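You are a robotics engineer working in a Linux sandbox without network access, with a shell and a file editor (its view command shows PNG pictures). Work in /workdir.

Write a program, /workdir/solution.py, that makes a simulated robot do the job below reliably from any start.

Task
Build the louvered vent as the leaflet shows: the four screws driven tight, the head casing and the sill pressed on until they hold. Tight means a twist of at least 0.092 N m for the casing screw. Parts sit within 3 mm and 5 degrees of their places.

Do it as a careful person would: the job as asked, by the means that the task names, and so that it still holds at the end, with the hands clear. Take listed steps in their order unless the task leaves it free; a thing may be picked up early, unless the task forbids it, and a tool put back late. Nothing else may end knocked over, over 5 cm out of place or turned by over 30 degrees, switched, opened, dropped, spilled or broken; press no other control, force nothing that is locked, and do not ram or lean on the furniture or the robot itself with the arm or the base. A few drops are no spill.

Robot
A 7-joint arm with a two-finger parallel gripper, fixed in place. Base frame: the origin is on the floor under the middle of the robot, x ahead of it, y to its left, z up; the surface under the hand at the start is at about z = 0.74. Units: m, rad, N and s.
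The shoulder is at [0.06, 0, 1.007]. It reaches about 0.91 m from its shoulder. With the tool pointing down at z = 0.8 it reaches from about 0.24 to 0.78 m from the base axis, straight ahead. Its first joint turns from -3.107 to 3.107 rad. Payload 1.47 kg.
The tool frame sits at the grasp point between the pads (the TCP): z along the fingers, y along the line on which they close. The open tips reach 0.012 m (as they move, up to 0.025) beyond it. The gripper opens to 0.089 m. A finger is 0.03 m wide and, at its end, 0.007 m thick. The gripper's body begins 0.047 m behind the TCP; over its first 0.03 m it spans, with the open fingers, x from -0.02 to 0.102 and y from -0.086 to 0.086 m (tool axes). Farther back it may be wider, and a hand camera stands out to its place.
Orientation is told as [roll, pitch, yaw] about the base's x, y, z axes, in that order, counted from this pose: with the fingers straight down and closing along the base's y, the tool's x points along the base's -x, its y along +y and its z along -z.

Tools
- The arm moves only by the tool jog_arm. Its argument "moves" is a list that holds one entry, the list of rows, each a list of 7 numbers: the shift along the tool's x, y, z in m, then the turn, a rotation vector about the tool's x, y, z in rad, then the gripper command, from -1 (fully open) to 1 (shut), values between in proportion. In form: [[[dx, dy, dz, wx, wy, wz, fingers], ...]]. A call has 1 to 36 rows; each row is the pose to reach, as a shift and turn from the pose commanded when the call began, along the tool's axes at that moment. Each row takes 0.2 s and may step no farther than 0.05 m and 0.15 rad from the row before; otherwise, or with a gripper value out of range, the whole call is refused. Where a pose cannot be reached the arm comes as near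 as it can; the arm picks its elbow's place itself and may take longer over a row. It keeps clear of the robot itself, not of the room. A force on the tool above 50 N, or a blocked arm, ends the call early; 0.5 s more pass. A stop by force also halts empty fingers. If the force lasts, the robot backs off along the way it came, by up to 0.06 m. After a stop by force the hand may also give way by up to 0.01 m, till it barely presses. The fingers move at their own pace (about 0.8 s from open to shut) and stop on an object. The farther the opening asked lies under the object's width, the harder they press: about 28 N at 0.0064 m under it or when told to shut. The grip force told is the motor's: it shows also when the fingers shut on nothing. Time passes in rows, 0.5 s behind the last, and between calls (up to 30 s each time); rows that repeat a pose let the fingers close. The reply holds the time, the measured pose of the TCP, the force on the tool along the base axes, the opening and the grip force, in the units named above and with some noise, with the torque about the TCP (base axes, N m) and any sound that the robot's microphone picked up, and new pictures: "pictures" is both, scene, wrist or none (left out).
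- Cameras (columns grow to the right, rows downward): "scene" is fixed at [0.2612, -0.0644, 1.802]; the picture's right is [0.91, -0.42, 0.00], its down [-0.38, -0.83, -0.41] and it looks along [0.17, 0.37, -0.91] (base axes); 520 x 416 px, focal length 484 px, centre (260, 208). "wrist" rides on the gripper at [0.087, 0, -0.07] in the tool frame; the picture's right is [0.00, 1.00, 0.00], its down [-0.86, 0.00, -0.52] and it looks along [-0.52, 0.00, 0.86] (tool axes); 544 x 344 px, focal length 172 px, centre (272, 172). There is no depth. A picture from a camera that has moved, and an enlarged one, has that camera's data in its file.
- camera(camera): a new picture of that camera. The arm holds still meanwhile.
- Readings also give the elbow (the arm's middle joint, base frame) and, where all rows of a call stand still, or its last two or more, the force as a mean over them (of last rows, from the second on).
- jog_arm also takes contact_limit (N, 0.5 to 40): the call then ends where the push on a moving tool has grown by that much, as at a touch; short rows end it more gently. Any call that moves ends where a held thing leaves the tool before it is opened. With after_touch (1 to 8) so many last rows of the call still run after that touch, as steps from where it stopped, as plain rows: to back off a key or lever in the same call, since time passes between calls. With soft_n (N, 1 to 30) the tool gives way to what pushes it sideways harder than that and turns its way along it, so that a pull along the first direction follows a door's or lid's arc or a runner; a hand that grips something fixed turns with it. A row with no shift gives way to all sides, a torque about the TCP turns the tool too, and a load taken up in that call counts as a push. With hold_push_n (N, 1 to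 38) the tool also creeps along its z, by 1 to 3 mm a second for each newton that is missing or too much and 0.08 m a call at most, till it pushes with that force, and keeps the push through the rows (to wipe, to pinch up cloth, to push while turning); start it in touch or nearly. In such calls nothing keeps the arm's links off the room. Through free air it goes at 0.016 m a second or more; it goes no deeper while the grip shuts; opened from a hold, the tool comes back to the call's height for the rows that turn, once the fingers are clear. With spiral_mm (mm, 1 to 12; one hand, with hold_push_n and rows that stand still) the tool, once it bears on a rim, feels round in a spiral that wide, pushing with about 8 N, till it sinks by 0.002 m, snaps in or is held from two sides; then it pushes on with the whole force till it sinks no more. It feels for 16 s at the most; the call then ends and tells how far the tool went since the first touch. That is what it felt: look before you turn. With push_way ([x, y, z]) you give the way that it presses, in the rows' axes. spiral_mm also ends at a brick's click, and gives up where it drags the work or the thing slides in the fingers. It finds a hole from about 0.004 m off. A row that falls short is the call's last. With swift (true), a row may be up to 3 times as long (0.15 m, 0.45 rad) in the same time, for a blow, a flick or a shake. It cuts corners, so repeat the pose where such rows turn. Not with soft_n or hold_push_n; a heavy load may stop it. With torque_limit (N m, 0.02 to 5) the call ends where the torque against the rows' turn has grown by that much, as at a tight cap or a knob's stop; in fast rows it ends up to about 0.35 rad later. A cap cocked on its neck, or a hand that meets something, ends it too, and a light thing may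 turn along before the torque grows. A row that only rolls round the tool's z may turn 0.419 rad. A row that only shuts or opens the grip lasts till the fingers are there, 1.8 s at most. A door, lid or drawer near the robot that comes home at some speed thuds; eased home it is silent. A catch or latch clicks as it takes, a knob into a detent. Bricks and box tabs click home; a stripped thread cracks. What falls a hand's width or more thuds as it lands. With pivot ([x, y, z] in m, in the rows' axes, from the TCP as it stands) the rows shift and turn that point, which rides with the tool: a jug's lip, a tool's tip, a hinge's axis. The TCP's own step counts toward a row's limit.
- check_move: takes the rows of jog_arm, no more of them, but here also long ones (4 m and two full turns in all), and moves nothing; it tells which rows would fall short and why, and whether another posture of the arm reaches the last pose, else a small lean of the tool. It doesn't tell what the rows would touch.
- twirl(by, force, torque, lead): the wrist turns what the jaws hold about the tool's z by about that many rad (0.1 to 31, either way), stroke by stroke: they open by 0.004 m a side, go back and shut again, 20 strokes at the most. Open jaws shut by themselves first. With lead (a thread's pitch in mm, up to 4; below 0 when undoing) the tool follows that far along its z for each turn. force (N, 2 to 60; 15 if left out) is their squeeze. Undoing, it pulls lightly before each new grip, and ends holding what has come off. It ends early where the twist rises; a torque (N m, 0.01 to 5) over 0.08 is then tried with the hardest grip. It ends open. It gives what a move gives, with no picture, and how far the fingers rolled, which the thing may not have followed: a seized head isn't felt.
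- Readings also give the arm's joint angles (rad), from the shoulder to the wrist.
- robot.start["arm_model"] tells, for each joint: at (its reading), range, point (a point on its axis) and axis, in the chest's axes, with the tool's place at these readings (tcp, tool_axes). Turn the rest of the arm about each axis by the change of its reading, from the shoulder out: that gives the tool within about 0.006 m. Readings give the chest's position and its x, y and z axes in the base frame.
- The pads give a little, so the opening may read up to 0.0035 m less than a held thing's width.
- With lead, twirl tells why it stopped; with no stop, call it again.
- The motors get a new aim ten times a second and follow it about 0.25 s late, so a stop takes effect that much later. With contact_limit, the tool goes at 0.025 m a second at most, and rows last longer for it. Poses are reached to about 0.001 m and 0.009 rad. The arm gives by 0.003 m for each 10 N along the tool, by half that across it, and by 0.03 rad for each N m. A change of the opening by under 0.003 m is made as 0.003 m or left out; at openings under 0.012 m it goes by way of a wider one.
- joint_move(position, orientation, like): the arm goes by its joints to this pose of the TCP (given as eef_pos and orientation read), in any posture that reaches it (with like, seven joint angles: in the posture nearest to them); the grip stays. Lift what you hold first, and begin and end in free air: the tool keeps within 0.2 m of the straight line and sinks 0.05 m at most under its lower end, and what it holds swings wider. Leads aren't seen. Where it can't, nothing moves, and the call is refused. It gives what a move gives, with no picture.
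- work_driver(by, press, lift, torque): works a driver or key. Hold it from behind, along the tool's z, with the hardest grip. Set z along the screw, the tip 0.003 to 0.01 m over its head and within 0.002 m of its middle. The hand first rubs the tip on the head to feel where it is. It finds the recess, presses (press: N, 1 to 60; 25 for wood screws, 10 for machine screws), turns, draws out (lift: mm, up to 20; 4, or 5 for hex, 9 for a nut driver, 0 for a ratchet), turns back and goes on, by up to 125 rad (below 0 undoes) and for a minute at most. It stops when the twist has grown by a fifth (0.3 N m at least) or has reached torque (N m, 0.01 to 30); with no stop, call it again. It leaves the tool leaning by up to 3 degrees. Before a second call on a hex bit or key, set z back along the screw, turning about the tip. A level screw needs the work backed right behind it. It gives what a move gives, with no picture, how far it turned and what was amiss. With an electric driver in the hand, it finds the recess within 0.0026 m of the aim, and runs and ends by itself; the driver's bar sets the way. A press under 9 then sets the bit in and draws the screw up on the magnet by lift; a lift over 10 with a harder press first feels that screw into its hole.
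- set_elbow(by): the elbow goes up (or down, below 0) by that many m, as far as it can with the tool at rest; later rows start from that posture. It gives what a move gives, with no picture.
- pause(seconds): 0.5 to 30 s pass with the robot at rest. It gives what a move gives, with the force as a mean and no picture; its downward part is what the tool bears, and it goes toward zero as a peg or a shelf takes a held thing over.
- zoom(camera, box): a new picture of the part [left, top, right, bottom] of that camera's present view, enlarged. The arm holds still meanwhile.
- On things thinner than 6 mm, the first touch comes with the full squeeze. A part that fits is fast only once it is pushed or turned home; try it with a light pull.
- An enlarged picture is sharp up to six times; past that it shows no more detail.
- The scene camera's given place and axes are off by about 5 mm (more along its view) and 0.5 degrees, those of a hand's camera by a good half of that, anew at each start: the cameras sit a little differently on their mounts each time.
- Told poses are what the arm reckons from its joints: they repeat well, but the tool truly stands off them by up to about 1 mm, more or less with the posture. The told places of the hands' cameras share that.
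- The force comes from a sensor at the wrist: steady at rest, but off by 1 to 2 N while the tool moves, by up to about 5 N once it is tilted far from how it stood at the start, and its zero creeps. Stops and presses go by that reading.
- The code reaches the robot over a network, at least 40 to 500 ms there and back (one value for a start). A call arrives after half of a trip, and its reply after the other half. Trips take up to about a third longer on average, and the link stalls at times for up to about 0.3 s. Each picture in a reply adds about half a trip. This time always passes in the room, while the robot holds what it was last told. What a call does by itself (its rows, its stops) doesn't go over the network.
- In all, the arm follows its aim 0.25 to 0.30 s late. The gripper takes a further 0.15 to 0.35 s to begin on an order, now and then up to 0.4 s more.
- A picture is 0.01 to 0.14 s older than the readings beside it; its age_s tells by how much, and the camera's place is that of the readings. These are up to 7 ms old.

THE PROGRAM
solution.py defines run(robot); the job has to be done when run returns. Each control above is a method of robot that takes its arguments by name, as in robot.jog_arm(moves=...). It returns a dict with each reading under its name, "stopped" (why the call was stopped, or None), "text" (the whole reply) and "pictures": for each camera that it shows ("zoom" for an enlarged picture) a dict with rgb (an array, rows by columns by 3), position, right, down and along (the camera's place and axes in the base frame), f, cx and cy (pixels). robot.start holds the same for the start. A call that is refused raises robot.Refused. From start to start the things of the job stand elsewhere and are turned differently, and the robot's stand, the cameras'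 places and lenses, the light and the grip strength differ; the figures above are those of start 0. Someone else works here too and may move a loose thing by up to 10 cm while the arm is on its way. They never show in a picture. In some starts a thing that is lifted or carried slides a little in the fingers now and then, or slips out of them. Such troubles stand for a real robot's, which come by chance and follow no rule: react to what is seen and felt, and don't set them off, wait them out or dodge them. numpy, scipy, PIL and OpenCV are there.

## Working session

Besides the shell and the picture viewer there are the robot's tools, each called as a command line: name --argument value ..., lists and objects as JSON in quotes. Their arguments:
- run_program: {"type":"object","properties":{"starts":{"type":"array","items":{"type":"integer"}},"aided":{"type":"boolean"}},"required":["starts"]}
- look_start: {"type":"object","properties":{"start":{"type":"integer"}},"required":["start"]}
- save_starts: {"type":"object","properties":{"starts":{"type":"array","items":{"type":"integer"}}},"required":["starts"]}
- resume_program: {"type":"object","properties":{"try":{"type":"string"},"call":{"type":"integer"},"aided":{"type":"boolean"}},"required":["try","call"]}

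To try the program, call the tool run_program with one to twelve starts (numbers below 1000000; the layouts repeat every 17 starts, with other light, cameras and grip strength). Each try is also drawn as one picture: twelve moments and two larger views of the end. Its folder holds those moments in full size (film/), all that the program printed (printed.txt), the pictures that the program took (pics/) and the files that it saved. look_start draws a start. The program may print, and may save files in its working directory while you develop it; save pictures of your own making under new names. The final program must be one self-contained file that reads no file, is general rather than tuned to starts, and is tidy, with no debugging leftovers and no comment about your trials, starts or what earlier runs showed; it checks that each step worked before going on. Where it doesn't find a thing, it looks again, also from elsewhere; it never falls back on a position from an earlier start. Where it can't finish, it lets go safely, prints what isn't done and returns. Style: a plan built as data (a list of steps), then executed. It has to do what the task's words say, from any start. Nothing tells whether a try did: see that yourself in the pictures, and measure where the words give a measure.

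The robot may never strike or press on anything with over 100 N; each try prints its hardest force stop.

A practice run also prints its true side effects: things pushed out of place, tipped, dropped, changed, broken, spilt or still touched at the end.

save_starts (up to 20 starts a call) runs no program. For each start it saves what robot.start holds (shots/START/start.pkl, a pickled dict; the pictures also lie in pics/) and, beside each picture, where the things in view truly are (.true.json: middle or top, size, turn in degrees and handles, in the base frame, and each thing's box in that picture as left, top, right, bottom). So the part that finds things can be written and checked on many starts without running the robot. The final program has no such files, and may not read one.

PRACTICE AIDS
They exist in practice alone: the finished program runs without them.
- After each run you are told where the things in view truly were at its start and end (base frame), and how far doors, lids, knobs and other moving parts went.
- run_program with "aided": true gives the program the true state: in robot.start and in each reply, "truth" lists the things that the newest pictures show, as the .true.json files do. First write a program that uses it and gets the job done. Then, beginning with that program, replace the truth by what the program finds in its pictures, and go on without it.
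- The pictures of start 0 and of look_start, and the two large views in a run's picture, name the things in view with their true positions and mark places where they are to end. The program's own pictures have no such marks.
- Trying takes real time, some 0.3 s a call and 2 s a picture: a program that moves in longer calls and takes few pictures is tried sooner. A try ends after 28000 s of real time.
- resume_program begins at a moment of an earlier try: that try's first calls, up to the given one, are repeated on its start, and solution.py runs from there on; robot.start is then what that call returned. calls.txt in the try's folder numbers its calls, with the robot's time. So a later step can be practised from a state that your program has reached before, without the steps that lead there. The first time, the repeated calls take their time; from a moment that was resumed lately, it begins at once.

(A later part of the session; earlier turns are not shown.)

run_program --starts '[148,152,153,154,155,156,157,158,159,160,161,162]'

```text
start 148: the program ran to its end; ended at 1122 s after 613 calls; force stops 0; side effects: none; picture: runs/108_start148/film.png
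truly, at the start (base frame, m): louver slat middle [0.161, 0.373, 0.774], turned 45.0 degrees; louver slat middle [0.181, 0.393, 0.774], turned 45.0 degrees; louver slat middle [0.201, 0.413, 0.774], turned 45.0 degrees; louver slat middle [0.221, 0.433, 0.774], turned 45.0 degrees; louver slat middle [0.241, 0.452, 0.774], turned 45.0 degrees; louver slat middle [0.26, 0.472, 0.774], turned 45.0 degrees; louver slat middle [0.28, 0.492, 0.774], turned 45.0 degrees; louver slat middle [0.3, 0.512, 0.774], turned 45.0 degrees; louver slat middle [0.32, 0.532, 0.774], turned 45.0 degrees; side casing middle [0.302, 0.157, 0.746], turned -45.0 degrees; side casing middle [0.439, 0.146, 0.746], turned -42.0 degrees; head casing middle [0.587, -0.011, 0.755], turned -49.0 degrees; dark sill middle [0.643, -0.035, 0.753], turned -45.0 degrees
truly, at the end (base frame, m): louver slat middle [0.42, 0.366, 0.767], turned 135.0 degrees; louver slat middle [0.579, 0.207, 0.767], turned -45.0 degrees; louver slat middle [0.559, 0.227, 0.767], turned -45.0 degrees; louver slat middle [0.539, 0.247, 0.767], turned -45.0 degrees; louver slat middle [0.519, 0.267, 0.767], turned -45.0 degrees; louver slat middle [0.499, 0.286, 0.767], turned -45.0 degrees; louver slat middle [0.48, 0.307, 0.767], turned -45.0 degrees; louver slat middle [0.46, 0.326, 0.767], turned -45.0 degrees; louver slat middle [0.44, 0.346, 0.767], turned -45.0 degrees; side casing middle [0.447, 0.234, 0.796], turned -45.0 degrees; side casing middle [0.552, 0.338, 0.796], turned 135.0 degrees; head casing middle [0.616, 0.169, 0.805], turned -45.0 degrees; dark sill middle [0.389, 0.396, 0.804], turned -45.0 degrees; vent frame middle [0.499, 0.286, 0.769], turned -45.0 degrees; electric cross screwdriver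 middle [0.703, 0.144, 0.899], turned -37.0 degrees; way bar (green end pushed in: it drives in; red: o middle [0.699, 0.14, 0.849], slid to 0.005 (shut -0.005, open 0.005)
truly, parts that move: way bar (green end pushed in: it drives in; red: o slides from -5 (shut) to 5 (open) mm: 5 at the start, 5 to 5 on the way, 5 at the end; electric cross screwdriver shaft turns from 0 (shut) to 360 (open) degrees: 0.5 at the start, -7557.3 to 0.5 on the way, -7557.3 at the end
[245] far side casing: the side casing is no longer seen where it was
[613] The vent is built.

start 152: the program ran to its end; ended at 1162 s after 595 calls; force stops 0; side effects: none; picture: runs/108_start152/film.png
truly, at the start (base frame, m): louver slat middle [0.161, 0.515, 0.774], turned 45.0 degrees; louver slat middle [0.181, 0.535, 0.774], turned 45.0 degrees; louver slat middle [0.201, 0.554, 0.774], turned 45.0 degrees; louver slat middle [0.221, 0.574, 0.774], turned 45.0 degrees; louver slat middle [0.24, 0.594, 0.774], turned 45.0 degrees; louver slat middle [0.26, 0.614, 0.774], turned 45.0 degrees; louver slat middle [0.28, 0.634, 0.774], turned 45.0 degrees; louver slat middle [0.3, 0.653, 0.774], turned 45.0 degrees; louver slat middle [0.32, 0.673, 0.774], turned 45.0 degrees; side casing middle [0.312, 0.304, 0.746], turned -49.0 degrees; side casing middle [0.354, 0.383, 0.746], turned -45.0 degrees; head casing middle [0.582, 0.163, 0.755], turned -44.0 degrees; dark sill middle [0.643, 0.089, 0.753], turned -56.0 degrees; casing screw middle [0.473, 0.14, 0.743], turned -105.0 degrees
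truly, at the end (base frame, m): louver slat middle [0.419, 0.507, 0.767], turned -45.0 degrees; louver slat middle [0.578, 0.349, 0.767], turned -45.0 degrees; louver slat middle [0.558, 0.369, 0.767], turned -45.0 degrees; louver slat middle [0.539, 0.389, 0.767], turned -45.0 degrees; louver slat middle [0.519, 0.408, 0.767], turned -45.0 degrees; louver slat middle [0.499, 0.428, 0.767], turned -45.0 degrees; louver slat middle [0.479, 0.448, 0.767], turned -45.0 degrees; louver slat middle [0.459, 0.468, 0.767], turned -45.0 degrees; louver slat middle [0.44, 0.488, 0.767], turned -45.0 degrees; side casing middle [0.447, 0.376, 0.796], turned 135.0 degrees; side casing middle [0.552, 0.48, 0.796], turned 135.0 degrees; head casing middle [0.616, 0.311, 0.805], turned -45.0 degrees; dark sill middle [0.389, 0.538, 0.804], turned -45.0 degrees; vent frame middle [0.499, 0.428, 0.769], turned -45.0 degrees; vent leaflet middle [0.677, 0.589, 0.873], turned -57.0 degrees; electric cross screwdriver middle [0.804, 0.283, 0.899], turned -84.0 degrees
truly, parts that move: way bar (green end pushed in: it drives in; red: o slides from -5 (shut) to 5 (open) mm: 5 at the start, 5 to 5 on the way, 5 at the end
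[272] stand screw 1: the screw is no longer seen where it was
[595] The vent is built.

start 153: the program ran to its end; ended at 1130 s after 590 calls; force stops 0; side effects: none; picture: runs/108_start153/film.png
truly, at the start (base frame, m): louver slat middle [0.126, 0.55, 0.774], turned 45.0 degrees; louver slat middle [0.146, 0.57, 0.774], turned 45.0 degrees; louver slat middle [0.166, 0.59, 0.774], turned 45.0 degrees; louver slat middle [0.185, 0.609, 0.774], turned 45.0 degrees; louver slat middle [0.205, 0.629, 0.774], turned 45.0 degrees; louver slat middle [0.225, 0.649, 0.774], turned 45.0 degrees; louver slat middle [0.245, 0.669, 0.774], turned 45.0 degrees; louver slat middle [0.265, 0.689, 0.774], turned 45.0 degrees; louver slat middle [0.284, 0.708, 0.774], turned 45.0 degrees; side casing middle [0.297, 0.303, 0.746], turned -45.0 degrees; side casing middle [0.331, 0.399, 0.746], turned 135.0 degrees; head casing middle [0.563, 0.205, 0.755], turned -46.0 degrees; dark sill middle [0.608, 0.11, 0.753], turned 138.0 degrees; vent frame middle [0.463, 0.463, 0.769], turned -45.0 degrees; electric cross screwdriver middle [0.75, 0.338, 0.899], turned -26.0 degrees; way bar (green end pushed in: it drives in; red: o middle [0.747, 0.334, 0.848], slid to 0.005 (shut -0.005, open 0.005)
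truly, at the end (base frame, m): louver slat middle [0.384, 0.543, 0.767], turned -45.0 degrees; louver slat middle [0.543, 0.385, 0.767], turned -45.0 degrees; louver slat middle [0.523, 0.404, 0.767], turned -45.0 degrees; louver slat middle [0.503, 0.424, 0.767], turned -45.0 degrees; louver slat middle [0.483, 0.444, 0.767], turned -45.0 degrees; louver slat middle [0.464, 0.464, 0.767], turned -45.0 degrees; louver slat middle [0.444, 0.484, 0.767], turned -45.0 degrees; louver slat middle [0.424, 0.503, 0.767], turned -45.0 degrees; louver slat middle [0.404, 0.523, 0.767], turned -45.0 degrees; side casing middle [0.411, 0.411, 0.796], turned 135.0 degrees; side casing middle [0.516, 0.516, 0.796], turned -45.0 degrees; head casing middle [0.58, 0.347, 0.805], turned -45.0 degrees; dark sill middle [0.353, 0.574, 0.804], turned 135.0 degrees; vent frame middle [0.464, 0.463, 0.769], turned -45.0 degrees; electric cross screwdriver middle [0.75, 0.336, 0.899], turned -26.0 degrees; vent leaflet middle [0.569, 0.7, 0.873], turned -46.0 degrees
truly, parts that move: way bar (green end pushed in: it drives in; red: o slides from -5 (shut) to 5 (open) mm: 5 at the start, 5 to 5 on the way, 5 at the end; electric cross screwdriver shaft turns from 0 (shut) to 360 (open) degrees: -1864 at the start, -7434.2 to -1864 on the way, -7434.2 at the end
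[590] The vent is built.

start 154: the program ran to its end; ended at 1060 s after 600 calls; force stops 0; side effects: none; picture: runs/108_start154/film.png
truly, at the start (base frame, m): louver slat middle [0.055, 0.55, 0.774], turned 45.0 degrees; louver slat middle [0.075, 0.57, 0.774], turned 45.0 degrees; louver slat middle [0.095, 0.59, 0.774], turned 45.0 degrees; louver slat middle [0.115, 0.61, 0.774], turned 45.0 degrees; louver slat middle [0.134, 0.629, 0.774], turned 45.0 degrees; louver slat middle [0.154, 0.649, 0.774], turned 45.0 degrees; louver slat middle [0.174, 0.669, 0.774], turned 45.0 degrees; louver slat middle [0.194, 0.689, 0.774], turned 45.0 degrees; louver slat middle [0.214, 0.708, 0.774], turned 45.0 degrees; side casing middle [0.229, 0.303, 0.746], turned -43.0 degrees; side casing middle [0.344, 0.324, 0.746], turned 136.0 degrees; head casing middle [0.478, 0.186, 0.755], turned -44.0 degrees; dark sill middle [0.77, 0.156, 0.753], turned -14.0 degrees; casing screw middle [0.53, 0.166, 0.743], turned -175.0 degrees; casing screw middle [0.631, 0.017, 0.743], turned -55.0 degrees; casing screw middle [0.351, 0.155, 0.743], turned -99.0 degrees
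truly, at the end (base frame, m): louver slat middle [0.314, 0.543, 0.767], turned -45.0 degrees; louver slat middle [0.473, 0.385, 0.767], turned -45.0 degrees; louver slat middle [0.452, 0.404, 0.767], turned -45.0 degrees; louver slat middle [0.433, 0.424, 0.767], turned -45.0 degrees; louver slat middle [0.413, 0.444, 0.767], turned -45.0 degrees; louver slat middle [0.393, 0.464, 0.767], turned -45.0 degrees; louver slat middle [0.373, 0.483, 0.767], turned -45.0 degrees; louver slat middle [0.354, 0.503, 0.767], turned -45.0 degrees; louver slat middle [0.334, 0.523, 0.767], turned -45.0 degrees; side casing middle [0.341, 0.411, 0.796], turned -45.0 degrees; side casing middle [0.446, 0.515, 0.796], turned -45.0 degrees; head casing middle [0.51, 0.346, 0.805], turned -45.0 degrees; dark sill middle [0.283, 0.573, 0.804], turned -45.0 degrees; vent frame middle [0.393, 0.463, 0.769], turned -45.0 degrees; electric cross screwdriver middle [0.609, 0.306, 0.899], turned -24.0 degrees; way bar (green end pushed in: it drives in; red: o middle [0.609, 0.302, 0.848], slid to 0.005 (shut -0.005, open 0.005)
truly, parts that move: way bar (green end pushed in: it drives in; red: o slides from -5 (shut) to 5 (open) mm: 5 at the start, 5 to 5 on the way, 5 at the end
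[222] far side casing: the side casing is no longer seen where it was
[600] The vent is built.

start 155: the program ran to its end; ended at 1083 s after 624 calls; force stops 0; side effects: none; picture: runs/108_start155/film.png
truly, at the start (base frame, m): louver slat middle [0.197, 0.479, 0.774], turned 45.0 degrees; louver slat middle [0.216, 0.499, 0.774], turned 45.0 degrees; louver slat middle [0.236, 0.519, 0.774], turned 45.0 degrees; louver slat middle [0.256, 0.539, 0.774], turned 45.0 degrees; louver slat middle [0.276, 0.559, 0.774], turned 45.0 degrees; louver slat middle [0.296, 0.578, 0.774], turned 45.0 degrees; louver slat middle [0.315, 0.598, 0.774], turned 45.0 degrees; louver slat middle [0.335, 0.618, 0.774], turned 45.0 degrees; louver slat middle [0.355, 0.638, 0.774], turned 45.0 degrees; side casing middle [0.376, 0.235, 0.746], turned -45.0 degrees; side casing middle [0.365, 0.328, 0.746], turned -50.0 degrees; head casing middle [0.704, 0.172, 0.755], turned -45.0 degrees; dark sill middle [0.744, 0.078, 0.753], turned -50.0 degrees; vent frame middle [0.534, 0.392, 0.769], turned -45.0 degrees
truly, at the end (base frame, m): louver slat middle [0.455, 0.472, 0.767], turned -45.0 degrees; louver slat middle [0.614, 0.314, 0.767], turned -45.0 degrees; louver slat middle [0.593, 0.333, 0.767], turned -45.0 degrees; louver slat middle [0.574, 0.354, 0.767], turned -45.0 degrees; louver slat middle [0.554, 0.374, 0.767], turned -45.0 degrees; louver slat middle [0.534, 0.393, 0.767], turned -45.0 degrees; louver slat middle [0.514, 0.413, 0.767], turned -45.0 degrees; louver slat middle [0.494, 0.433, 0.767], turned -45.0 degrees; louver slat middle [0.475, 0.453, 0.767], turned -45.0 degrees; side casing middle [0.587, 0.445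, 0.796], turned 135.0 degrees; side casing middle [0.482, 0.341, 0.796], turned 135.0 degrees; head casing middle [0.651, 0.276, 0.805], turned -45.0 degrees; dark sill middle [0.424, 0.503, 0.804], turned -45.0 degrees; vent frame middle [0.534, 0.393, 0.769], turned -45.0 degrees; vent leaflet middle [0.633, 0.612, 0.873], turned -43.0 degrees; electric cross screwdriver middle [0.85, 0.286, 0.899], turned -19.0 degrees
truly, parts that move: way bar (green end pushed in: it drives in; red: o slides from -5 (shut) to 5 (open) mm: 5 at the start, 5 to 5 on the way, 5 at the end; electric cross screwdriver shaft turns from 0 (shut) to 360 (open) degrees: 0.3 at the start, -5682.3 to 0.3 on the way, -5682.3 at the end
[624] The vent is built.

start 156: the program ran to its end; ended at 1152 s after 646 calls; force stops 0; side effects: none; picture: runs/108_start156/film.png
truly, at the start (base frame, m): louver slat middle [0.197, 0.409, 0.774], turned 45.0 degrees; louver slat middle [0.216, 0.428, 0.774], turned 45.0 degrees; louver slat middle [0.236, 0.448, 0.774], turned 45.0 degrees; louver slat middle [0.256, 0.468, 0.774], turned 45.0 degrees; louver slat middle [0.276, 0.488, 0.774], turned 45.0 degrees; louver slat middle [0.296, 0.508, 0.774], turned 45.0 degrees; louver slat middle [0.315, 0.527, 0.774], turned 45.0 degrees; louver slat middle [0.335, 0.547, 0.774], turned 45.0 degrees; louver slat middle [0.355, 0.567, 0.774], turned 45.0 degrees; side casing middle [0.298, 0.242, 0.746], turned -41.0 degrees; side casing middle [0.408, 0.248, 0.746], turned -44.0 degrees; head casing middle [0.598, 0.069, 0.755], turned -34.0 degrees; dark sill middle [0.7, 0.01, 0.753], turned -43.0 degrees; casing screw middle [0.879, -0.081, 0.743], turned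 13.0 degrees
truly, at the end (base frame, m): louver slat middle [0.455, 0.401, 0.767], turned -45.0 degrees; louver slat middle [0.614, 0.243, 0.767], turned -45.0 degrees; louver slat middle [0.594, 0.262, 0.767], turned -45.0 degrees; louver slat middle [0.574, 0.282, 0.767], turned -45.0 degrees; louver slat middle [0.555, 0.303, 0.767], turned -45.0 degrees; louver slat middle [0.534, 0.322, 0.767], turned -45.0 degrees; louver slat middle [0.515, 0.342, 0.767], turned -45.0 degrees; louver slat middle [0.495, 0.361, 0.767], turned -45.0 degrees; louver slat middle [0.475, 0.382, 0.767], turned -45.0 degrees; side casing middle [0.483, 0.269, 0.796], turned -45.0 degrees; side casing middle [0.587, 0.374, 0.796], turned 135.0 degrees; head casing middle [0.651, 0.205, 0.805], turned -45.0 degrees; dark sill middle [0.424, 0.432, 0.804], turned -45.0 degrees; vent frame middle [0.535, 0.322, 0.769], turned -45.0 degrees; electric cross screwdriver middle [0.796, 0.173, 0.899], turned -50.0 degrees; vent leaflet middle [0.654, 0.519, 0.873], turned -50.0 degrees
truly, parts that move: way bar (green end pushed in: it drives in; red: o slides from -5 (shut) to 5 (open) mm: 5 at the start, 5 to 5 on the way, 5 at the end
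[227] far side casing: the side casing slipped out of the fingers
[398] stand screw 3: the fingers missed the screw
[646] The vent is built.

start 157: the program ran to its end; ended at 1197 s after 696 calls; force stops 0; side effects: none; picture: runs/108_start157/film.png
truly, at the start (base frame, m): louver slat middle [0.126, 0.409, 0.774], turned 45.0 degrees; louver slat middle [0.146, 0.428, 0.774], turned 45.0 degrees; louver slat middle [0.166, 0.448, 0.774], turned 45.0 degrees; louver slat middle [0.185, 0.468, 0.774], turned 45.0 degrees; louver slat middle [0.205, 0.488, 0.774], turned 45.0 degrees; louver slat middle [0.225, 0.508, 0.774], turned 45.0 degrees; louver slat middle [0.245, 0.527, 0.774], turned 45.0 degrees; louver slat middle [0.265, 0.547, 0.774], turned 45.0 degrees; louver slat middle [0.284, 0.567, 0.774], turned 45.0 degrees; side casing middle [0.31, 0.173, 0.746], turned -39.0 degrees; side casing middle [0.379, 0.218, 0.746], turned -45.0 degrees; head casing middle [0.54, 0.049, 0.755], turned 116.0 degrees; dark sill middle [0.633, -0.005, 0.753], turned -37.0 degrees; vent frame middle [0.463, 0.322, 0.769], turned -45.0 degrees
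truly, at the end (base frame, m): louver slat middle [0.384, 0.402, 0.767], turned 135.0 degrees; louver slat middle [0.543, 0.244, 0.767], turned -45.0 degrees; louver slat middle [0.523, 0.263, 0.767], turned -45.0 degrees; louver slat middle [0.503, 0.283, 0.767], turned -45.0 degrees; louver slat middle [0.483, 0.302, 0.767], turned -45.0 degrees; louver slat middle [0.463, 0.323, 0.767], turned -45.0 degrees; louver slat middle [0.443, 0.342, 0.767], turned -45.0 degrees; louver slat middle [0.423, 0.362, 0.767], turned -45.0 degrees; louver slat middle [0.404, 0.382, 0.767], turned -45.0 degrees; side casing middle [0.411, 0.27, 0.796], turned -45.0 degrees; side casing middle [0.515, 0.375, 0.796], turned -45.0 degrees; head casing middle [0.58, 0.205, 0.805], turned -45.0 degrees; dark sill middle [0.353, 0.432, 0.804], turned -45.0 degrees; vent frame middle [0.463, 0.322, 0.769], turned -45.0 degrees; electric cross screwdriver middle [0.675, 0.179, 0.899], turned -43.0 degrees; way bar (green end pushed in: it drives in; red: o middle [0.672, 0.175, 0.848], slid to 0.005 (shut -0.005, open 0.005)
truly, parts that move: way bar (green end pushed in: it drives in; red: o slides from -5 (shut) to 5 (open) mm: 5 at the start, 5 to 5 on the way, 5 at the end; electric cross screwdriver shaft turns from 0 (shut) to 360 (open) degrees: -0.1 at the start, -7558 to -0.1 on the way, -7558 at the end
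[228] far side casing: the side casing is no longer seen where it was
[493] stand screw 4: the screw does not come to lie where it can be taken
[696] The vent is built.

start 158: the program ran to its end; ended at 1376 s after 652 calls; force stops 0; side effects: none; picture: runs/108_start158/film.png
truly, at the start (base frame, m): louver slat middle [0.161, 0.444, 0.774], turned 45.0 degrees; louver slat middle [0.181, 0.464, 0.774], turned 45.0 degrees; louver slat middle [0.201, 0.484, 0.774], turned 45.0 degrees; louver slat middle [0.221, 0.503, 0.774], turned 45.0 degrees; louver slat middle [0.241, 0.523, 0.774], turned 45.0 degrees; louver slat middle [0.26, 0.543, 0.774], turned 45.0 degrees; louver slat middle [0.28, 0.563, 0.774], turned 45.0 degrees; louver slat middle [0.3, 0.583, 0.774], turned 45.0 degrees; louver slat middle [0.32, 0.602, 0.774], turned 45.0 degrees; side casing middle [0.328, 0.215, 0.746], turned -47.0 degrees; side casing middle [0.345, 0.295, 0.746], turned -48.0 degrees; head casing middle [0.591, 0.105, 0.755], turned -45.0 degrees; dark sill middle [0.695, 0.054, 0.753], turned -45.0 degrees; vent frame middle [0.499, 0.357, 0.769], turned -45.0 degrees
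truly, at the end (base frame, m): louver slat middle [0.42, 0.437, 0.767], turned -45.0 degrees; louver slat middle [0.578, 0.279, 0.767], turned -45.0 degrees; louver slat middle [0.558, 0.299, 0.767], turned -45.0 degrees; louver slat middle [0.538, 0.318, 0.767], turned -45.0 degrees; louver slat middle [0.519, 0.338, 0.767], turned -45.0 degrees; louver slat middle [0.499, 0.358, 0.767], turned -45.0 degrees; louver slat middle [0.479, 0.378, 0.767], turned -45.0 degrees; louver slat middle [0.459, 0.398, 0.767], turned -45.0 degrees; louver slat middle [0.439, 0.417, 0.767], turned -45.0 degrees; side casing middle [0.446, 0.306, 0.796], turned 135.0 degrees; side casing middle [0.551, 0.41, 0.796], turned -45.0 degrees; head casing middle [0.616, 0.241, 0.805], turned -45.0 degrees; dark sill middle [0.388, 0.468, 0.804], turned -45.0 degrees; vent frame middle [0.499, 0.358, 0.769], turned -45.0 degrees; vent leaflet middle [0.619, 0.549, 0.873], turned -41.0 degrees; electric cross screwdriver middle [0.784, 0.244, 0.899], turned -46.0 degrees
truly, parts that move: way bar (green end pushed in: it drives in; red: o slides from -5 (shut) to 5 (open) mm: 5 at the start, 5 to 5 on the way, 5 at the end; electric cross screwdriver shaft turns from 0 (shut) to 360 (open) degrees: 0 at the start, -7548.5 to 0 on the way, -7548.4 at the end
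[206] slat 9: the slat does not go into its grooves
[229] slat 9: the slat cannot be put in as it is held
[244] slat 9: the arm was stopped on its way: stopped in row 19: the arm was blocked (arm near t
[428] stand screw 3: the screw is no longer seen where it was
[652] The vent is built.

start 159: the program ran to its end; ended at 1066 s after 633 calls; force stops 0; side effects: none; picture: runs/108_start159/film.png
truly, at the start (base frame, m): louver slat middle [0.091, 0.515, 0.774], turned 45.0 degrees; louver slat middle [0.11, 0.535, 0.774], turned 45.0 degrees; louver slat middle [0.13, 0.554, 0.774], turned 45.0 degrees; louver slat middle [0.15, 0.574, 0.774], turned 45.0 degrees; louver slat middle [0.17, 0.594, 0.774], turned 45.0 degrees; louver slat middle [0.19, 0.614, 0.774], turned 45.0 degrees; louver slat middle [0.209, 0.634, 0.774], turned 45.0 degrees; louver slat middle [0.229, 0.653, 0.774], turned 45.0 degrees; louver slat middle [0.249, 0.673, 0.774], turned 45.0 degrees; side casing middle [0.197, 0.334, 0.746], turned -47.0 degrees; side casing middle [0.365, 0.277, 0.746], turned -50.0 degrees; head casing middle [0.54, 0.151, 0.755], turned -43.0 degrees; dark sill middle [0.56, 0.09, 0.753], turned -46.0 degrees; vent frame middle [0.428, 0.428, 0.769], turned -45.0 degrees
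truly, at the end (base frame, m): louver slat middle [0.349, 0.508, 0.767], turned -45.0 degrees; louver slat middle [0.507, 0.349, 0.767], turned -45.0 degrees; louver slat middle [0.487, 0.369, 0.767], turned -45.0 degrees; louver slat middle [0.467, 0.388, 0.767], turned -45.0 degrees; louver slat middle [0.448, 0.409, 0.767], turned -45.0 degrees; louver slat middle [0.428, 0.428, 0.767], turned -45.0 degrees; louver slat middle [0.408, 0.448, 0.767], turned -45.0 degrees; louver slat middle [0.388, 0.468, 0.767], turned -45.0 degrees; louver slat middle [0.369, 0.488, 0.767], turned -45.0 degrees; side casing middle [0.48, 0.481, 0.796], turned 135.0 degrees; side casing middle [0.376, 0.375, 0.796], turned -45.0 degrees; head casing middle [0.545, 0.311, 0.805], turned -45.0 degrees; dark sill middle [0.318, 0.538, 0.804], turned -45.0 degrees; vent frame middle [0.428, 0.428, 0.769], turned -45.0 degrees; electric cross screwdriver middle [0.708, 0.296, 0.899], turned -23.0 degrees; vent leaflet middle [0.575, 0.615, 0.873], turned -35.0 degrees
truly, parts that move: way bar (green end pushed in: it drives in; red: o slides from -5 (shut) to 5 (open) mm: 5 at the start, 5 to 5 on the way, 5 at the end; electric cross screwdriver shaft turns from 0 (shut) to 360 (open) degrees: 0 at the start, -7630.3 to 0 on the way, -7630.3 at the end
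[308] stand screw 1: the screw is no longer seen where it was
[633] The vent is built.

start 160: the program ran to its end; ended at 1028 s after 633 calls; force stops 0; side effects: none; picture: runs/108_start160/film.png
truly, at the start (base frame, m): louver slat middle [0.126, 0.409, 0.774], turned 45.0 degrees; louver slat middle [0.146, 0.428, 0.774], turned 45.0 degrees; louver slat middle [0.166, 0.448, 0.774], turned 45.0 degrees; louver slat middle [0.185, 0.468, 0.774], turned 45.0 degrees; louver slat middle [0.205, 0.488, 0.774], turned 45.0 degrees; louver slat middle [0.225, 0.508, 0.774], turned 45.0 degrees; louver slat middle [0.245, 0.527, 0.774], turned 45.0 degrees; louver slat middle [0.265, 0.547, 0.774], turned 45.0 degrees; louver slat middle [0.284, 0.567, 0.774], turned 45.0 degrees; side casing middle [0.306, 0.164, 0.746], turned -45.0 degrees; side casing middle [0.34, 0.254, 0.746], turned -48.0 degrees; head casing middle [0.555, 0.053, 0.755], turned -45.0 degrees; dark sill middle [0.654, 0.06, 0.753], turned -47.0 degrees; vent frame middle [0.463, 0.322, 0.769], turned -45.0 degrees
truly, at the end (base frame, m): louver slat middle [0.384, 0.402, 0.767], turned 135.0 degrees; louver slat middle [0.542, 0.243, 0.767], turned -45.0 degrees; louver slat middle [0.523, 0.263, 0.767], turned -45.0 degrees; louver slat middle [0.503, 0.283, 0.767], turned -45.0 degrees; louver slat middle [0.483, 0.302, 0.767], turned -45.0 degrees; louver slat middle [0.463, 0.322, 0.767], turned -45.0 degrees; louver slat middle [0.444, 0.343, 0.767], turned -45.0 degrees; louver slat middle [0.424, 0.362, 0.767], turned -45.0 degrees; louver slat middle [0.404, 0.382, 0.767], turned -45.0 degrees; side casing middle [0.516, 0.375, 0.796],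 turned 135.0 degrees; side casing middle [0.411, 0.27, 0.796], turned 135.0 degrees; head casing middle [0.58, 0.205, 0.805], turned -45.0 degrees; dark sill middle [0.353, 0.433, 0.804], turned -45.0 degrees; vent frame middle [0.463, 0.322, 0.769], turned -45.0 degrees; electric cross screwdriver middle [0.771, 0.225, 0.899], turned -35.0 degrees; way bar (green end pushed in: it drives in; red: o middle [0.769, 0.223, 0.848], slid to 0.005 (shut -0.005, open 0.005)
truly, parts that move: way bar (green end pushed in: it drives in; red: o slides from -5 (shut) to 5 (open) mm: 5 at the start, 5 to 5 on the way, 5 at the end; electric cross screwdriver shaft turns from 0 (shut) to 360 (open) degrees: 0.1 at the start, -7441.5 to 0.1 on the way, -7441.5 at the end
[633] The vent is built.

start 161: the program ran to its end; ended at 1118 s after 606 calls; force stops 0; side effects: none; picture: runs/108_start161/film.png
truly, at the start (base frame, m): louver slat middle [0.428, 0.45, 0.774], turned 0.0 degrees; louver slat middle [0.456, 0.45, 0.774], turned 0.0 degrees; louver slat middle [0.484, 0.45, 0.774], turned 0.0 degrees; louver slat middle [0.512, 0.45, 0.774], turned 0.0 degrees; louver slat middle [0.54, 0.45, 0.774], turned 0.0 degrees; louver slat middle [0.568, 0.45, 0.774], turned 0.0 degrees; louver slat middle [0.596, 0.45, 0.774], turned 0.0 degrees; louver slat middle [0.624, 0.45, 0.774], turned 0.0 degrees; louver slat middle [0.652, 0.45, 0.774], turned 0.0 degrees; side casing middle [0.366, 0.27, 0.746], turned 92.0 degrees; side casing middle [0.45, 0.17, 0.746], turned -99.0 degrees; head casing middle [0.515, -0.089, 0.755], turned -100.0 degrees; dark sill middle [0.381, -0.256, 0.753], turned 11.0 degrees; casing screw middle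 [0.461, -0.223, 0.743], turned 162.0 degrees
truly, at the end (base frame, m): louver slat middle [0.606, 0.263, 0.767], turned -90.0 degrees; louver slat middle [0.606, 0.039, 0.767], turned -90.0 degrees; louver slat middle [0.606, 0.067, 0.767], turned -90.0 degrees; louver slat middle [0.606, 0.095, 0.767], turned -90.0 degrees; louver slat middle [0.606, 0.123, 0.767], turned -90.0 degrees; louver slat middle [0.606, 0.151, 0.767], turned -90.0 degrees; louver slat middle [0.605, 0.179, 0.767], turned -90.0 degrees; louver slat middle [0.606, 0.207, 0.767], turned -90.0 degrees; louver slat middle [0.606, 0.235, 0.767], turned -90.0 degrees; side casing middle [0.532, 0.15, 0.796], turned -90.0 degrees; side casing middle [0.679, 0.151, 0.796], turned 90.0 degrees; head casing middle [0.606, -0.015, 0.805], turned -90.0 degrees; dark sill middle [0.605, 0.306, 0.804], turned -90.0 degrees; vent frame middle [0.606, 0.15, 0.769], turned -90.0 degrees; electric cross screwdriver middle [0.764, -0.164, 0.899], turned -117.0 degrees; vent leaflet middle [0.885, 0.19, 0.873], turned -83.0 degrees
truly, parts that move: way bar (green end pushed in: it drives in; red: o slides from -5 (shut) to 5 (open) mm: 5 at the start, 5 to 5 on the way, 5 at the end; electric cross screwdriver shaft turns from 0 (shut) to 360 (open) degrees: -3807.3 at the start, -7615.5 to -3807.3 on the way, -7615.5 at the end
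[232] far side casing: the side casing slipped out of the fingers
[606] The vent is built.

start 162: the program ran to its end; ended at 1798 s after 869 calls; force stops 0; side effects: none; picture: runs/108_start162/film.png
truly, at the start (base frame, m): louver slat middle [0.378, 0.15, 0.774], turned 0.0 degrees; louver slat middle [0.406, 0.15, 0.774], turned 0.0 degrees; louver slat middle [0.434, 0.15, 0.774], turned 0.0 degrees; louver slat middle [0.462, 0.15, 0.774], turned 0.0 degrees; louver slat middle [0.49, 0.15, 0.774], turned 0.0 degrees; louver slat middle [0.518, 0.15, 0.774], turned 0.0 degrees; louver slat middle [0.546, 0.15, 0.774], turned 0.0 degrees; louver slat middle [0.574, 0.15, 0.774], turned 0.0 degrees; louver slat middle [0.602, 0.15, 0.774], turned 0.0 degrees; side casing middle [0.346, -0.115, 0.746], turned -91.0 degrees; side casing middle [0.409, -0.129, 0.746], turned -87.0 degrees; head casing middle [0.43, -0.404, 0.755], turned -90.0 degrees; dark sill middle [0.402, -0.501, 0.753], turned 92.0 degrees; casing screw middle [0.521, -0.606, 0.743], turned -66.0 degrees; casing screw middle [0.549, -0.46, 0.743], turned -164.0 degrees; casing screw middle [0.348, -0.312, 0.743], turned -171.0 degrees
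truly, at the end (base frame, m): louver slat middle [0.556, -0.037, 0.767], turned 90.0 degrees; louver slat middle [0.556, -0.261, 0.767], turned 90.0 degrees; louver slat middle [0.555, -0.205, 0.767], turned -90.0 degrees; louver slat middle [0.555, -0.233, 0.767], turned -90.0 degrees; louver slat middle [0.555, -0.177, 0.767], turned -90.0 degrees; louver slat middle [0.556, -0.149, 0.767], turned -90.0 degrees; louver slat middle [0.556, -0.121, 0.767], turned -90.0 degrees; louver slat middle [0.556, -0.093, 0.767], turned -90.0 degrees; louver slat middle [0.556, -0.065, 0.767], turned -90.0 degrees; side casing middle [0.481, -0.15, 0.796], turned -90.0 degrees; side casing middle [0.63, -0.15, 0.796], turned 90.0 degrees; head casing middle [0.556, -0.315, 0.805], turned -90.0 degrees; dark sill middle [0.556, 0.006, 0.804], turned 90.0 degrees; vent frame middle [0.556, -0.15, 0.769], turned -90.0 degrees; electric cross screwdriver middle [0.62, -0.42, 0.899], turned -88.0 degrees; vent leaflet middle [0.76, -0.1, 0.873], turned -92.0 degrees
[170] slat 6: the slat is not home in its grooves
[203] slat 6: the part is caught where it lies
solution.py:31: RuntimeWarning: invalid value encountered in divide
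  return v / np.linalg.norm(v)
[238] slat 6: the part is caught where it lies
[276] slat 6: the fingers missed the slat
[295] slat 6: the fingers missed the slat
[333] slat 6: the fingers missed the slat
[354] slat 6: the fingers missed the slat
[868] The vent is built.
```

```bash
cd /workdir/runs; awk '/== slat 9/,/== measure the frame once/' 108_start158/log.txt | cut -c1-230 | grep -v "   fit\|   hole" | head -70
```

```text
[184] == slat 9 t 420.9
[188]    feel short -0.4 tcp [-290.6 -178.    60.3] q [ 1.5  0.2 -0.2  2.4  0.8  0.5  1.4]
[189]    shut slat True 6.8 tool z [-34.  -0. -94.]
[193]     jog_arm {'contact_limit': 4} stop: stopped in row 1: touch [] F [0.3, -0.2, 0.2] M [-0.02, 0.03, 0.04] gap 0.0072 z 0.8393
[193]    feel short 33.4 tcp [-38.4  -8.5 100. ] q [ 0.9  0.5 -0.5  2.   1.3  1.1  2.1]
[195]     jog_arm {'contact_limit': 4} stop: stopped in row 1: touch [] F [0.4, 0.2, 0.2] M [-0.06, 0.05, 0.07] gap 0.0072 z 0.8377
[195]    feel short 29.1 tcp [-42.9  -8.3  98.4] q [ 0.9  0.5 -0.5  2.   1.3  1.1  2.1]
[197]     jog_arm {'contact_limit': 4} stop: stopped in row 1: touch [] F [0.4, 0.3, 0.3] M [-0.08, 0.03, 0.09] gap 0.0072 z 0.8351
[197]    feel short 26.8 tcp [-43.6 -10.4  95.8] q [ 0.9  0.5 -0.5  2.   1.3  1.1  2.1]
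[199]     jog_arm {'contact_limit': 4} stop: stopped in row 1: touch [] F [0.3, -0.1, 0.1] M [-0.02, 0.04, 0.05] gap 0.0072 z 0.8332
[199]    feel short 23.9 tcp [-45.7  -6.   93.9] q [ 0.9  0.5 -0.5  2.   1.3  1.1  2.1]
[201]     jog_arm {'contact_limit': 4} stop: stopped in row 1: touch [] F [0.4, 0.1, 0.2] M [-0.04, 0.03, 0.06] gap 0.0072 z 0.8313
[201]    feel short 23.0 tcp [-45.1  -7.9  92. ] q [ 0.9  0.5 -0.5  2.   1.3  1.1  2.1]
[203]     jog_arm {'contact_limit': 4} stop: stopped in row 1: touch [] F [0.1, -0.2, 0.8] M [-0.05, 0.03, 0.03] gap 0.0072 z 0.8309
[203]    feel short 21.3 tcp [-47.2 -13.4  91.6] q [ 0.9  0.5 -0.4  2.   1.3  1.1  2.1]
[205]     jog_arm {'contact_limit': 4} stop: stopped in row 1: touch [] F [-0.4, 0.1, 0.3] M [0.0, 0.0, 0.03] gap 0.0072 z 0.827
[205]    feel short 16.2 tcp [-50.5  -2.9  87.7] q [ 0.9  0.5 -0.4  2.   1.3  1.1  2.1]
[206] PRINT slat 9: the slat does not go into its grooves
[210]     jog_arm {'contact_limit': 2.5} stop: stopped in row 3: touch [] F [0.7, -0.7, 2.1] M [-0.2, -0.09, 0.01] gap 0.0084 z 0.8555
[210]    feel short 25.8 tcp [-308.   -63.6  116.2] q [ 1.5  0.8 -0.2  1.3 -0.2  1.5  0.9]
[223]    FITS ['0.83 -0.0']
[223]    SURVEY slat 1.2756461386401377 0.8341470403807639 [-309.   -38.1   29. ] [[-0.3  0.  -0.9]
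 [ 0.9 -0.  -0.3]
 [-0.  -1.  -0. ]]
[223]    GRIP 0.325 0.067 [ 0. -0. -1.] [ 0. 18. 29.] None
[226]    feel short -0.2 tcp [-309.1  -37.8   46.9] q [ 1.2  0.6  0.   1.7 -0.   0.8  0.1]
[227]    shut slat True 58.0 tool z [   1.   -1. -100.]
[227]    draw out [(array([0., 0., 3.]), np.float64(0.0)), (array([ 0.,  0., 78.]), np.float64(0.0))] 0.03900000000000009 [-0.1 -0.5  1.9]
[228]    feel short 0.8 tcp [-309.1  -38.7   49.3] q [ 1.2  0.6  0.   1.7 -0.   0.8  0.1]
[229]    feel short -0.0 tcp [-309.   -38.4  125.1] q [ 1.2  0.5  0.   1.7 -0.   1.   0.1]
[229] PRINT slat 9: the slat cannot be put in as it is held
[233]     jog_arm {'contact_limit': 2.5} stop: stopped in row 13: touch [] F [-0.6, -0.1, 0.8] M [0.06, -0.09, 0.0] gap 0.058 z 0.7877
[233]    feel short 5.1 tcp [-354.2  -65.9   48.5] q [ 0.9  0.7  0.5  1.8 -0.4  0.8 -2.4]
[238]    UNWIND [ 0.   0.1  0.7  2.3  1.2  1.  -2.3] [ 0.7  0.1  0.   2.3  1.3  1.  -2.3] took 1.8999999999999773
[244]     jog_arm {} stop: stopped in row 19: the arm was blocked (arm near the robot's body); the commanded pose is now the measured one [] F [-1.2, 0.6, 2.0] M [-0.05, 0.28, -0.1] gap 0.0853 z 0.8981
[244]    FOLLOW stopped in row 19: the arm was blocked (arm near the robot's body); the commanded pose is now the measured one q [192.  73.  -2. 139. -82. 159. 214.] want [194.  73.   0. 139. -88. 161. 226.] off (np.float64(0.0142
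[244] PRINT slat 9: the arm was stopped on its way: stopped in row 19: the arm was blocked (arm near t
[257]    FITS ['0.97 -0.0']
[257]    SURVEY slat 1.4146621820944043 0.9663580814475125 [-354.1  -65.3   28.6] [[-0.  0. -1.]
 [ 1. -0. -0.]
 [-0. -1. -0.]]
[257]    GRIP 0.625 0.06502369792476596 [ 0.3 -0.  -1. ] [ 0.  10.3 33.6] (0, 0.024)
[261]    feel short -0.1 tcp [-358.3  -65.3   39. ] q [ 1.1  0.8  0.4  1.5 -0.6  1.2 -2.2]
[262]    shut slat True 56.0 tool z [ 29.  -0. -96.]
[262]    draw out [(array([0., 0., 3.]), np.float64(0.0)), (array([ 0.,  0., 78.]), np.float64(0.0))] 0.03900000000000059 [ 0.  -0.4  2.4]
[263]    feel short 0.6 tcp [-359.   -65.7   41.2] q [ 1.1  0.8  0.4  1.5 -0.6  1.2 -2.2]
[264]    feel short -0.1 tcp [-358.2  -65.6  116.9] q [ 1.1  0.7  0.5  1.5 -0.5  1.3 -2.3]
[268]    feel short 0.2 tcp [-90.5  -0.2  63.6] q [ 1.2  0.6 -0.2  1.7 -0.5  1.   0.5]
[273]     jog_arm {'contact_limit': 6} stop: stopped in row 2: touch [] F [0.7, -0.2, 0.9] M [-0.03, 0.06, 0.05] gap 0.0 z 0.8121
[273]    feel short 6.0 tcp [-79.7   5.   72.8] q [ 0.5  0.4  0.3  2.1  0.8  0.4 -0.6]
[274] == measure the frame once more t 666.6
```

```bash
cd /workdir/runs; awk '/== slat 6/,/== slat 7/' 108_start162/log.txt | cut -c1-200 | grep -v "   fit\|   hole\|jog_arm\|search" | head -120
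```

```text
[141] == slat 6 t 257.2
[145]    feel short 0.0 tcp [-292.4  -92.6   60.7] q [-0.1  0.1  0.3  2.4  0.6  0.6  1.3]
[146]    shut slat True 6.8 tool z [-35.  -0. -94.]
[150]    feel short 31.0 tcp [123.3  -8.3  94.9] q [-0.7  0.7 -0.1  1.6  0.9  1.3  2. ]
[152]    feel short 26.0 tcp [119.4  -6.9  91.8] q [-0.7  0.7 -0.1  1.6  0.9  1.3  2. ]
[154]    feel short 24.4 tcp [118.8  -9.9  90.1] q [-0.7  0.7 -0.1  1.6  0.9  1.3  2. ]
[156]    feel short 16.8 tcp [113.6  -4.9  84.5] q [-0.7  0.7 -0.1  1.7  0.9  1.3  2. ]
[158]    feel short 15.7 tcp [113.4  -6.8  83.2] q [-0.7  0.7 -0.1  1.7  0.9  1.3  2. ]
[160]    feel short 17.8 tcp [113.9 -11.5  85.7] q [-0.7  0.7 -0.1  1.7  0.9  1.3  2. ]
[162]    feel short 8.8 tcp [107.4  -2.   79.4] q [-0.7  0.7 -0.1  1.7  0.9  1.3  2. ]
[169]    feel short -0.1 tcp [84.3  5.  68.3] q [-0.8  0.5  0.2  2.   0.7  0.7 -1. ]
[170] PRINT slat 6: the slat is not home in its grooves
[182]    FITS ['0.89 -0.1']
[182]    SURVEY slat 1.0214536125257985 0.8948740496238556 [ 76.2 -11.9  30.6] [[-0.5 -0.1  0.8]
 [ 0.8  0.4  0.5]
 [-0.4  0.9 -0.1]]
[182]    GRIP 0.515 0.067 [ 0.1 -0.4 -0.9] [38. 18. 29.] None
[186]    UNWIND [ 0.1  0.7 -0.6  1.5  0.1  1.5  2. ] [-0.4  0.6  0.   1.4 -0.2  1.5  2.2] took 1.6000000000000227
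[188]    feel short 1.0 tcp [ 94.6 -33.2  62.3] q [-0.4  0.6 -0.   1.6 -0.2  1.2  2.3]
[189]    shut slat True 58.1 tool z [  8. -39. -92.]
[189]    draw out [(array([ 40. , -56.7,  28.4]), np.float64(0.0)), (array([ 40. , -56.7, 103.4]), np.float64(0.0))] 0.08626192395614246 [0.7 1.3 4.4]
[190]    feel short 72.0 tcp [ 96.8 -34.6  64.7] q [-0.4  0.6 -0.   1.6 -0.2  1.2  2.3]
[191]    feel short 0.3 tcp [ 95.9 -32.2  63.9] q [-0.4  0.6 -0.   1.6 -0.2  1.2  2.3]
[191]    draw out [(array([ 24., -34.,  17.]), np.float64(0.0)), (array([ 24., -34.,  92.]), np.float64(0.0))] 0.09417402610264279 [ 0.6 -0.5  4.5]
[192]    feel short 42.6 tcp [ 96.  -34.4  64.5] q [-0.4  0.6 -0.   1.6 -0.2  1.2  2.3]
[193]    feel short 1.5 tcp [ 95.7 -33.6  64.3] q [-0.4  0.6 -0.   1.6 -0.2  1.2  2.3]
[193]    draw out [(array([ 58.7, -83.2,  41.6]), np.float64(0.0)), (array([ 58.7, -83.2, 116.6]), np.float64(0.0))] 0.10843300102254139 [ 2.5 -0.3  2.2]
[194]    feel short 108.2 tcp [ 95.8 -33.8  64.4] q [-0.4  0.6 -0.   1.6 -0.2  1.2  2.3]
[195]    feel short 1.6 tcp [ 95.8 -33.7  64.2] q [-0.4  0.6 -0.   1.6 -0.2  1.2  2.3]
[195]    draw out [(array([19.4, -3.3,  3.3]), np.float64(0.0)), (array([19.4, -3.3, 78.3]), np.float64(0.0))] 0.12350947630839235 [-0.3 -1.2  5.3]
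[196]    feel short 6.1 tcp [108.3 -35.1  65.7] q [-0.4  0.6 -0.   1.6 -0.2  1.3  2.3]
[197]    feel short 2.4 tcp [ 97.1 -32.8  64. ] q [-0.4  0.6 -0.   1.6 -0.2  1.2  2.3]
[197]    draw out [(array([ 10.7, -15.1,   7.6]), np.float64(0.0)), (array([ 10.7, -15.1,  82.6]), np.float64(0.0))] 0.185007796609457 [ 1.8 -2.8  4. ]
[198]    feel short 15.9 tcp [ 97.6 -35.3  65. ] q [-0.4  0.6 -0.   1.6 -0.2  1.2  2.3]
[199]    feel short 1.2 tcp [ 95.6 -33.4  64.1] q [-0.4  0.6 -0.   1.6 -0.2  1.2  2.3]
[199]    draw out [(array([16.8, 10.4, -2.9]), np.float64(0.0)), (array([16.8, 10.4, 72.1]), np.float64(0.0))] 0.2293291956362297 [2.6 0.1 2.7]
[200]    feel short 19.6 tcp [ 96.1 -33.6  64.2] q [-0.4  0.6 -0.   1.6 -0.2  1.2  2.3]
[201]    feel short 1.8 tcp [ 96.1 -33.7  64.1] q [-0.4  0.6 -0.   1.6 -0.2  1.2  2.3]
[203] PRINT slat 6: the part is caught where it lies
[215]    FITS ['0.92 0.2']
[215]    SURVEY slat 1.0404271743202071 0.9169578315257332 [ 77.6 -13.5  30.9] [[-0.5  0.1 -0.8]
 [ 0.8 -0.4 -0.5]
 [-0.4 -0.9  0.2]]
[215]    GRIP 0.5 0.067 [ 0.3 -0.6 -0.7] [26.2 16.4 29. ] None
[219]    UNWIND [ 0.1  1.  -0.6  1.1 -0.   1.8  2.1] [-0.2  0.9 -0.   1.  -0.4  1.8  2.3] took 1.5
[221]    feel short 0.7 tcp [ 90.2 -26.6  56.5] q [-0.2  0.9 -0.1  1.3 -0.4  1.6  2.4]
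[222]    shut slat True 58.5 tool z [ 26. -63. -73.]
[222]    draw out [(array([ 24.3, -33.9,  16.9]), np.float64(0.0)), (array([ 24.3, -33.9,  91.9]), np.float64(0.0))] 0.10070666322799897 [3.  0.5 2.7]
[223]    feel short 45.4 tcp [ 89.6 -26.2  56.7] q [-0.2  0.9 -0.1  1.3 -0.4  1.6  2.4]
[224]    feel short -0.9 tcp [ 89.6 -26.2  56.7] q [-0.2  0.9 -0.1  1.3 -0.4  1.6  2.4]
[224]    draw out [(array([ 40.5, -56.5,  28.2]), np.float64(0.0)), (array([ 40.5, -56.5, 103.2]), np.float64(0.0))] 0.10114281165659587 [ 0.9 -0.2  2.9]
[225]    feel short 75.4 tcp [ 89.7 -26.1  56.7] q [-0.2  0.9 -0.1  1.3 -0.4  1.6  2.4]
[226]    feel short nan tcp [ 89.6 -26.1  56.9] q [-0.2  0.9 -0.1  1.3 -0.4  1.6  2.4]
[226]    draw out [(array([19.5, -3.2,  3.2]), np.float64(0.0)), (array([19.5, -3.2, 78.2]), np.float64(0.0))] 0.11287997139909839 [0.4 0.6 2.9]
[227]    feel short 15.7 tcp [ 94.5 -26.4  57.5] q [-0.2  0.9 -0.1  1.3 -0.4  1.6  2.4]
[228]    feel short 1.0 tcp [ 91.2 -26.6  57. ] q [-0.2  0.9 -0.1  1.3 -0.4  1.6  2.4]
[228]    draw out [(array([ 59.4, -82.9,  41.3]), np.float64(0.0)), (array([ 59.4, -82.9, 116.3]), np.float64(0.0))] 0.12343930657857585 [ 2.4 -1.9  4.5]
[229]    feel short 109.2 tcp [ 91.  -26.7  57. ] q [-0.2  0.9 -0.1  1.3 -0.4  1.6  2.4]
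[230]    feel short 0.4 tcp [ 90.5 -26.5  57.1] q [-0.2  0.9 -0.1  1.3 -0.4  1.6  2.4]
[230]    draw out [(array([ 10.8, -15.1,   7.5]), np.float64(0.0)), (array([ 10.8, -15.1,  82.5]), np.float64(0.0))] 0.17952746490171817 [ 2.5 -2.1  2.5]
[231]    feel short 19.6 tcp [ 90.4 -26.5  57.2] q [-0.2  0.9 -0.1  1.3 -0.4  1.6  2.4]
[232]    feel short 0.5 tcp [ 90.4 -26.6  57.2] q [-0.2  0.9 -0.1  1.3 -0.4  1.6  2.4]
[232]    draw out [(array([16.8, 10.5, -3. ]), np.float64(0.0)), (array([16.8, 10.5, 72. ]), np.float64(0.0))] 0.19923779373617384 [ 2.7 -1.3  2.3]
[233]    feel short 5.5 tcp [102.7 -19.   54.7] q [-0.2  0.9 -0.1  1.2 -0.4  1.6  2.3]
[234]    feel short 1.7 tcp [ 91.8 -25.5  57. ] q [-0.2  0.9 -0.1  1.3 -0.4  1.6  2.4]
[234]    draw out [(array([-12.8,  -8. ,  10.7]), np.float64(0.3)), (array([12.3,  7.7, 15.1]), np.float64(0.3)), (array([12.3,  7.7, 90.1]), np.float64(0.3))] 0.21131589543525112 [ 0.8 -0.3  2.8]
[235]    feel short 17.3 tcp [ 89.7 -25.9  57.7] q [-0.2  0.9 -0.1  1.3 -0.4  1.6  2.4]
[236]    feel short 1.0 tcp [ 91.  -26.2  57.3] q [-0.2  0.9 -0.1  1.3 -0.4  1.6  2.3]
[238] PRINT slat 6: the part is caught where it lies
[250]    FITS ['0.93 -0.2']
[250]    SURVEY slat 1.062289999332397 0.9266322708009264 [ 79.1 -13.8  31.4] [[ 0.5  0.   0.8]
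 [-0.8 -0.4  0.5]
 [ 0.4 -0.9 -0.2]]
[250]    DRAG [ 45.1 -65.4  30.2] 0.7823556053380749
[253]    feel short 7.3 tcp [68.8  9.1 54.2] q [-0.3  0.6 -0.1  1.7 -0.   1.1 -1. ]
[265]    UNWIND [ 0.8  0.7 -0.9  1.8 -0.4  1.3  2.1] [ 0.1  0.5 -0.   1.7 -0.8  1.6  2.4] took 1.7999999999999545
[270]    FITS ['0.84 0.0']
[270]    SURVEY slat 1.5658537069687763 0.8449890894832525 [120.7 -77.   53.6] [[-0.5 -0.   0.9]
 [ 0.9 -0.   0.5]
 [ 0.   1.   0. ]]
[270]    GRIP 0.8 0.036000000000000004 [ 0.8  0.1 -0.6] [ 4.7 11.4 64.6] (6, 0.024)
[273]    feel short -0.3 tcp [ 92.5 -98.9  64.6] q [-0.3  0.3  0.   2.4 -1.5  0.9  0.7]
[274]    closed to 15.6
[275]    shut slat False 35.3 tool z [ 81.   7. -59.]
[276] PRINT slat 6: the fingers missed the slat
[288]    FITS ['0.83 -0.0']
[288]    SURVEY slat 1.5900422014309636 0.8285587966265283 [121.4 -75.8  53.8] [[ 0.5 -0.  -0.9]
 [-0.9 -0.  -0.5]
 [-0.   1.  -0. ]]
[288]    GRIP 0.8 0.036000000000000004 [ 0.8  0.1 -0.6] [ -4.7 -11.4  64.6] (0, 0.024)
[292]    feel short -0.3 tcp [ 93.1 -98.3  64.3] q [ 0.2  0.3 -0.5  2.4 -1.5  0.7 -2.4]
[293]    closed to 16.0
[294]    shut slat False 35.7 tool z [ 81.   7. -58.]
[295] PRINT slat 6: the fingers missed the slat
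[305]    UNWIND [ 1.   0.9 -1.1  1.8 -0.2  1.3  2. ] [ 1.   0.9 -1.1  1.8 -0.2  1.3  2. ] took 0.0
[308]    UNWIND [ 0.5 -0.6 -1.   2.5 -0.8  0.8  0.6] [-0.6 -0.3 -0.   2.5 -0.   0.6  0. ] took 2.0
[310]    FITS ['0.85 -0.0']
[310]    SURVEY slat 1.572848836199092 0.85176604655191 [121.8 -74.5  54. ] [[-0.5  0.  -0.9]
 [ 0.9  0.  -0.5]
 [ 0.  -1.  -0. ]]
[310]    DRAG [ 43.1 -73.3  -0.3] 0.991082684301834
[313]    feel short 3.5 tcp [111.6 -56.8  81. ] q [-0.6  0.3  0.   2.1 -0.   0.7  2.1]
[327]    FITS ['1.00 -0.2']
[327]    SURVEY slat 1.4042351703047842 0.9953340427091172 [ 147.6 -122.4   32.6] [[ 0.5 -0.  -0.8]
 [-0.8 -0.4 -0.5]
 [-0.4  0.9 -0.2]]
[327]    GRIP 0.5 0.036000000000000004 [-0.6 -0.1 -0.8] [ 0.  -8.3 55.9] (0, 0.024)
[330]    feel short 0.5 tcp [ 170.7 -113.3   46.7] q [-0.5  0.9 -0.5  1.4  0.6  1.6  1.2]
[331]    closed to 18.2
[332]    shut slat False 35.7 tool z [-65. -11. -75.]
[333] PRINT slat 6: the fingers missed the slat
[344]    UNWIND [ 1.1  1.1 -1.5  1.8  0.1  1.3  1.6] [ 0.1  0.4 -0.   1.8 -0.8  1.7  2.3] took 3.0
[348]    FITS ['0.99 0.2']
[348]    SURVEY slat 1.3839614792780657 0.9897451309157514 [ 146.3 -125.6   32.5] [[ 0.6  0.   0.8]
 [-0.8  0.4  0.5]
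 [-0.3 -0.9  0.2]]
[348]    GRIP 0.5 0.036000000000000004 [-0.6 -0.1 -0.8] [ 0.   8.3 55.9] (0, 0.024)
[351]    feel short -0.5 tcp [ 168.  -115.5   46.3] q [-0.6  0.8 -0.3  1.4  0.5  1.6 -1.9]
[352]    closed to 17.5
[353]    shut slat False 36.1 tool z [-64. -13. -76.]
```

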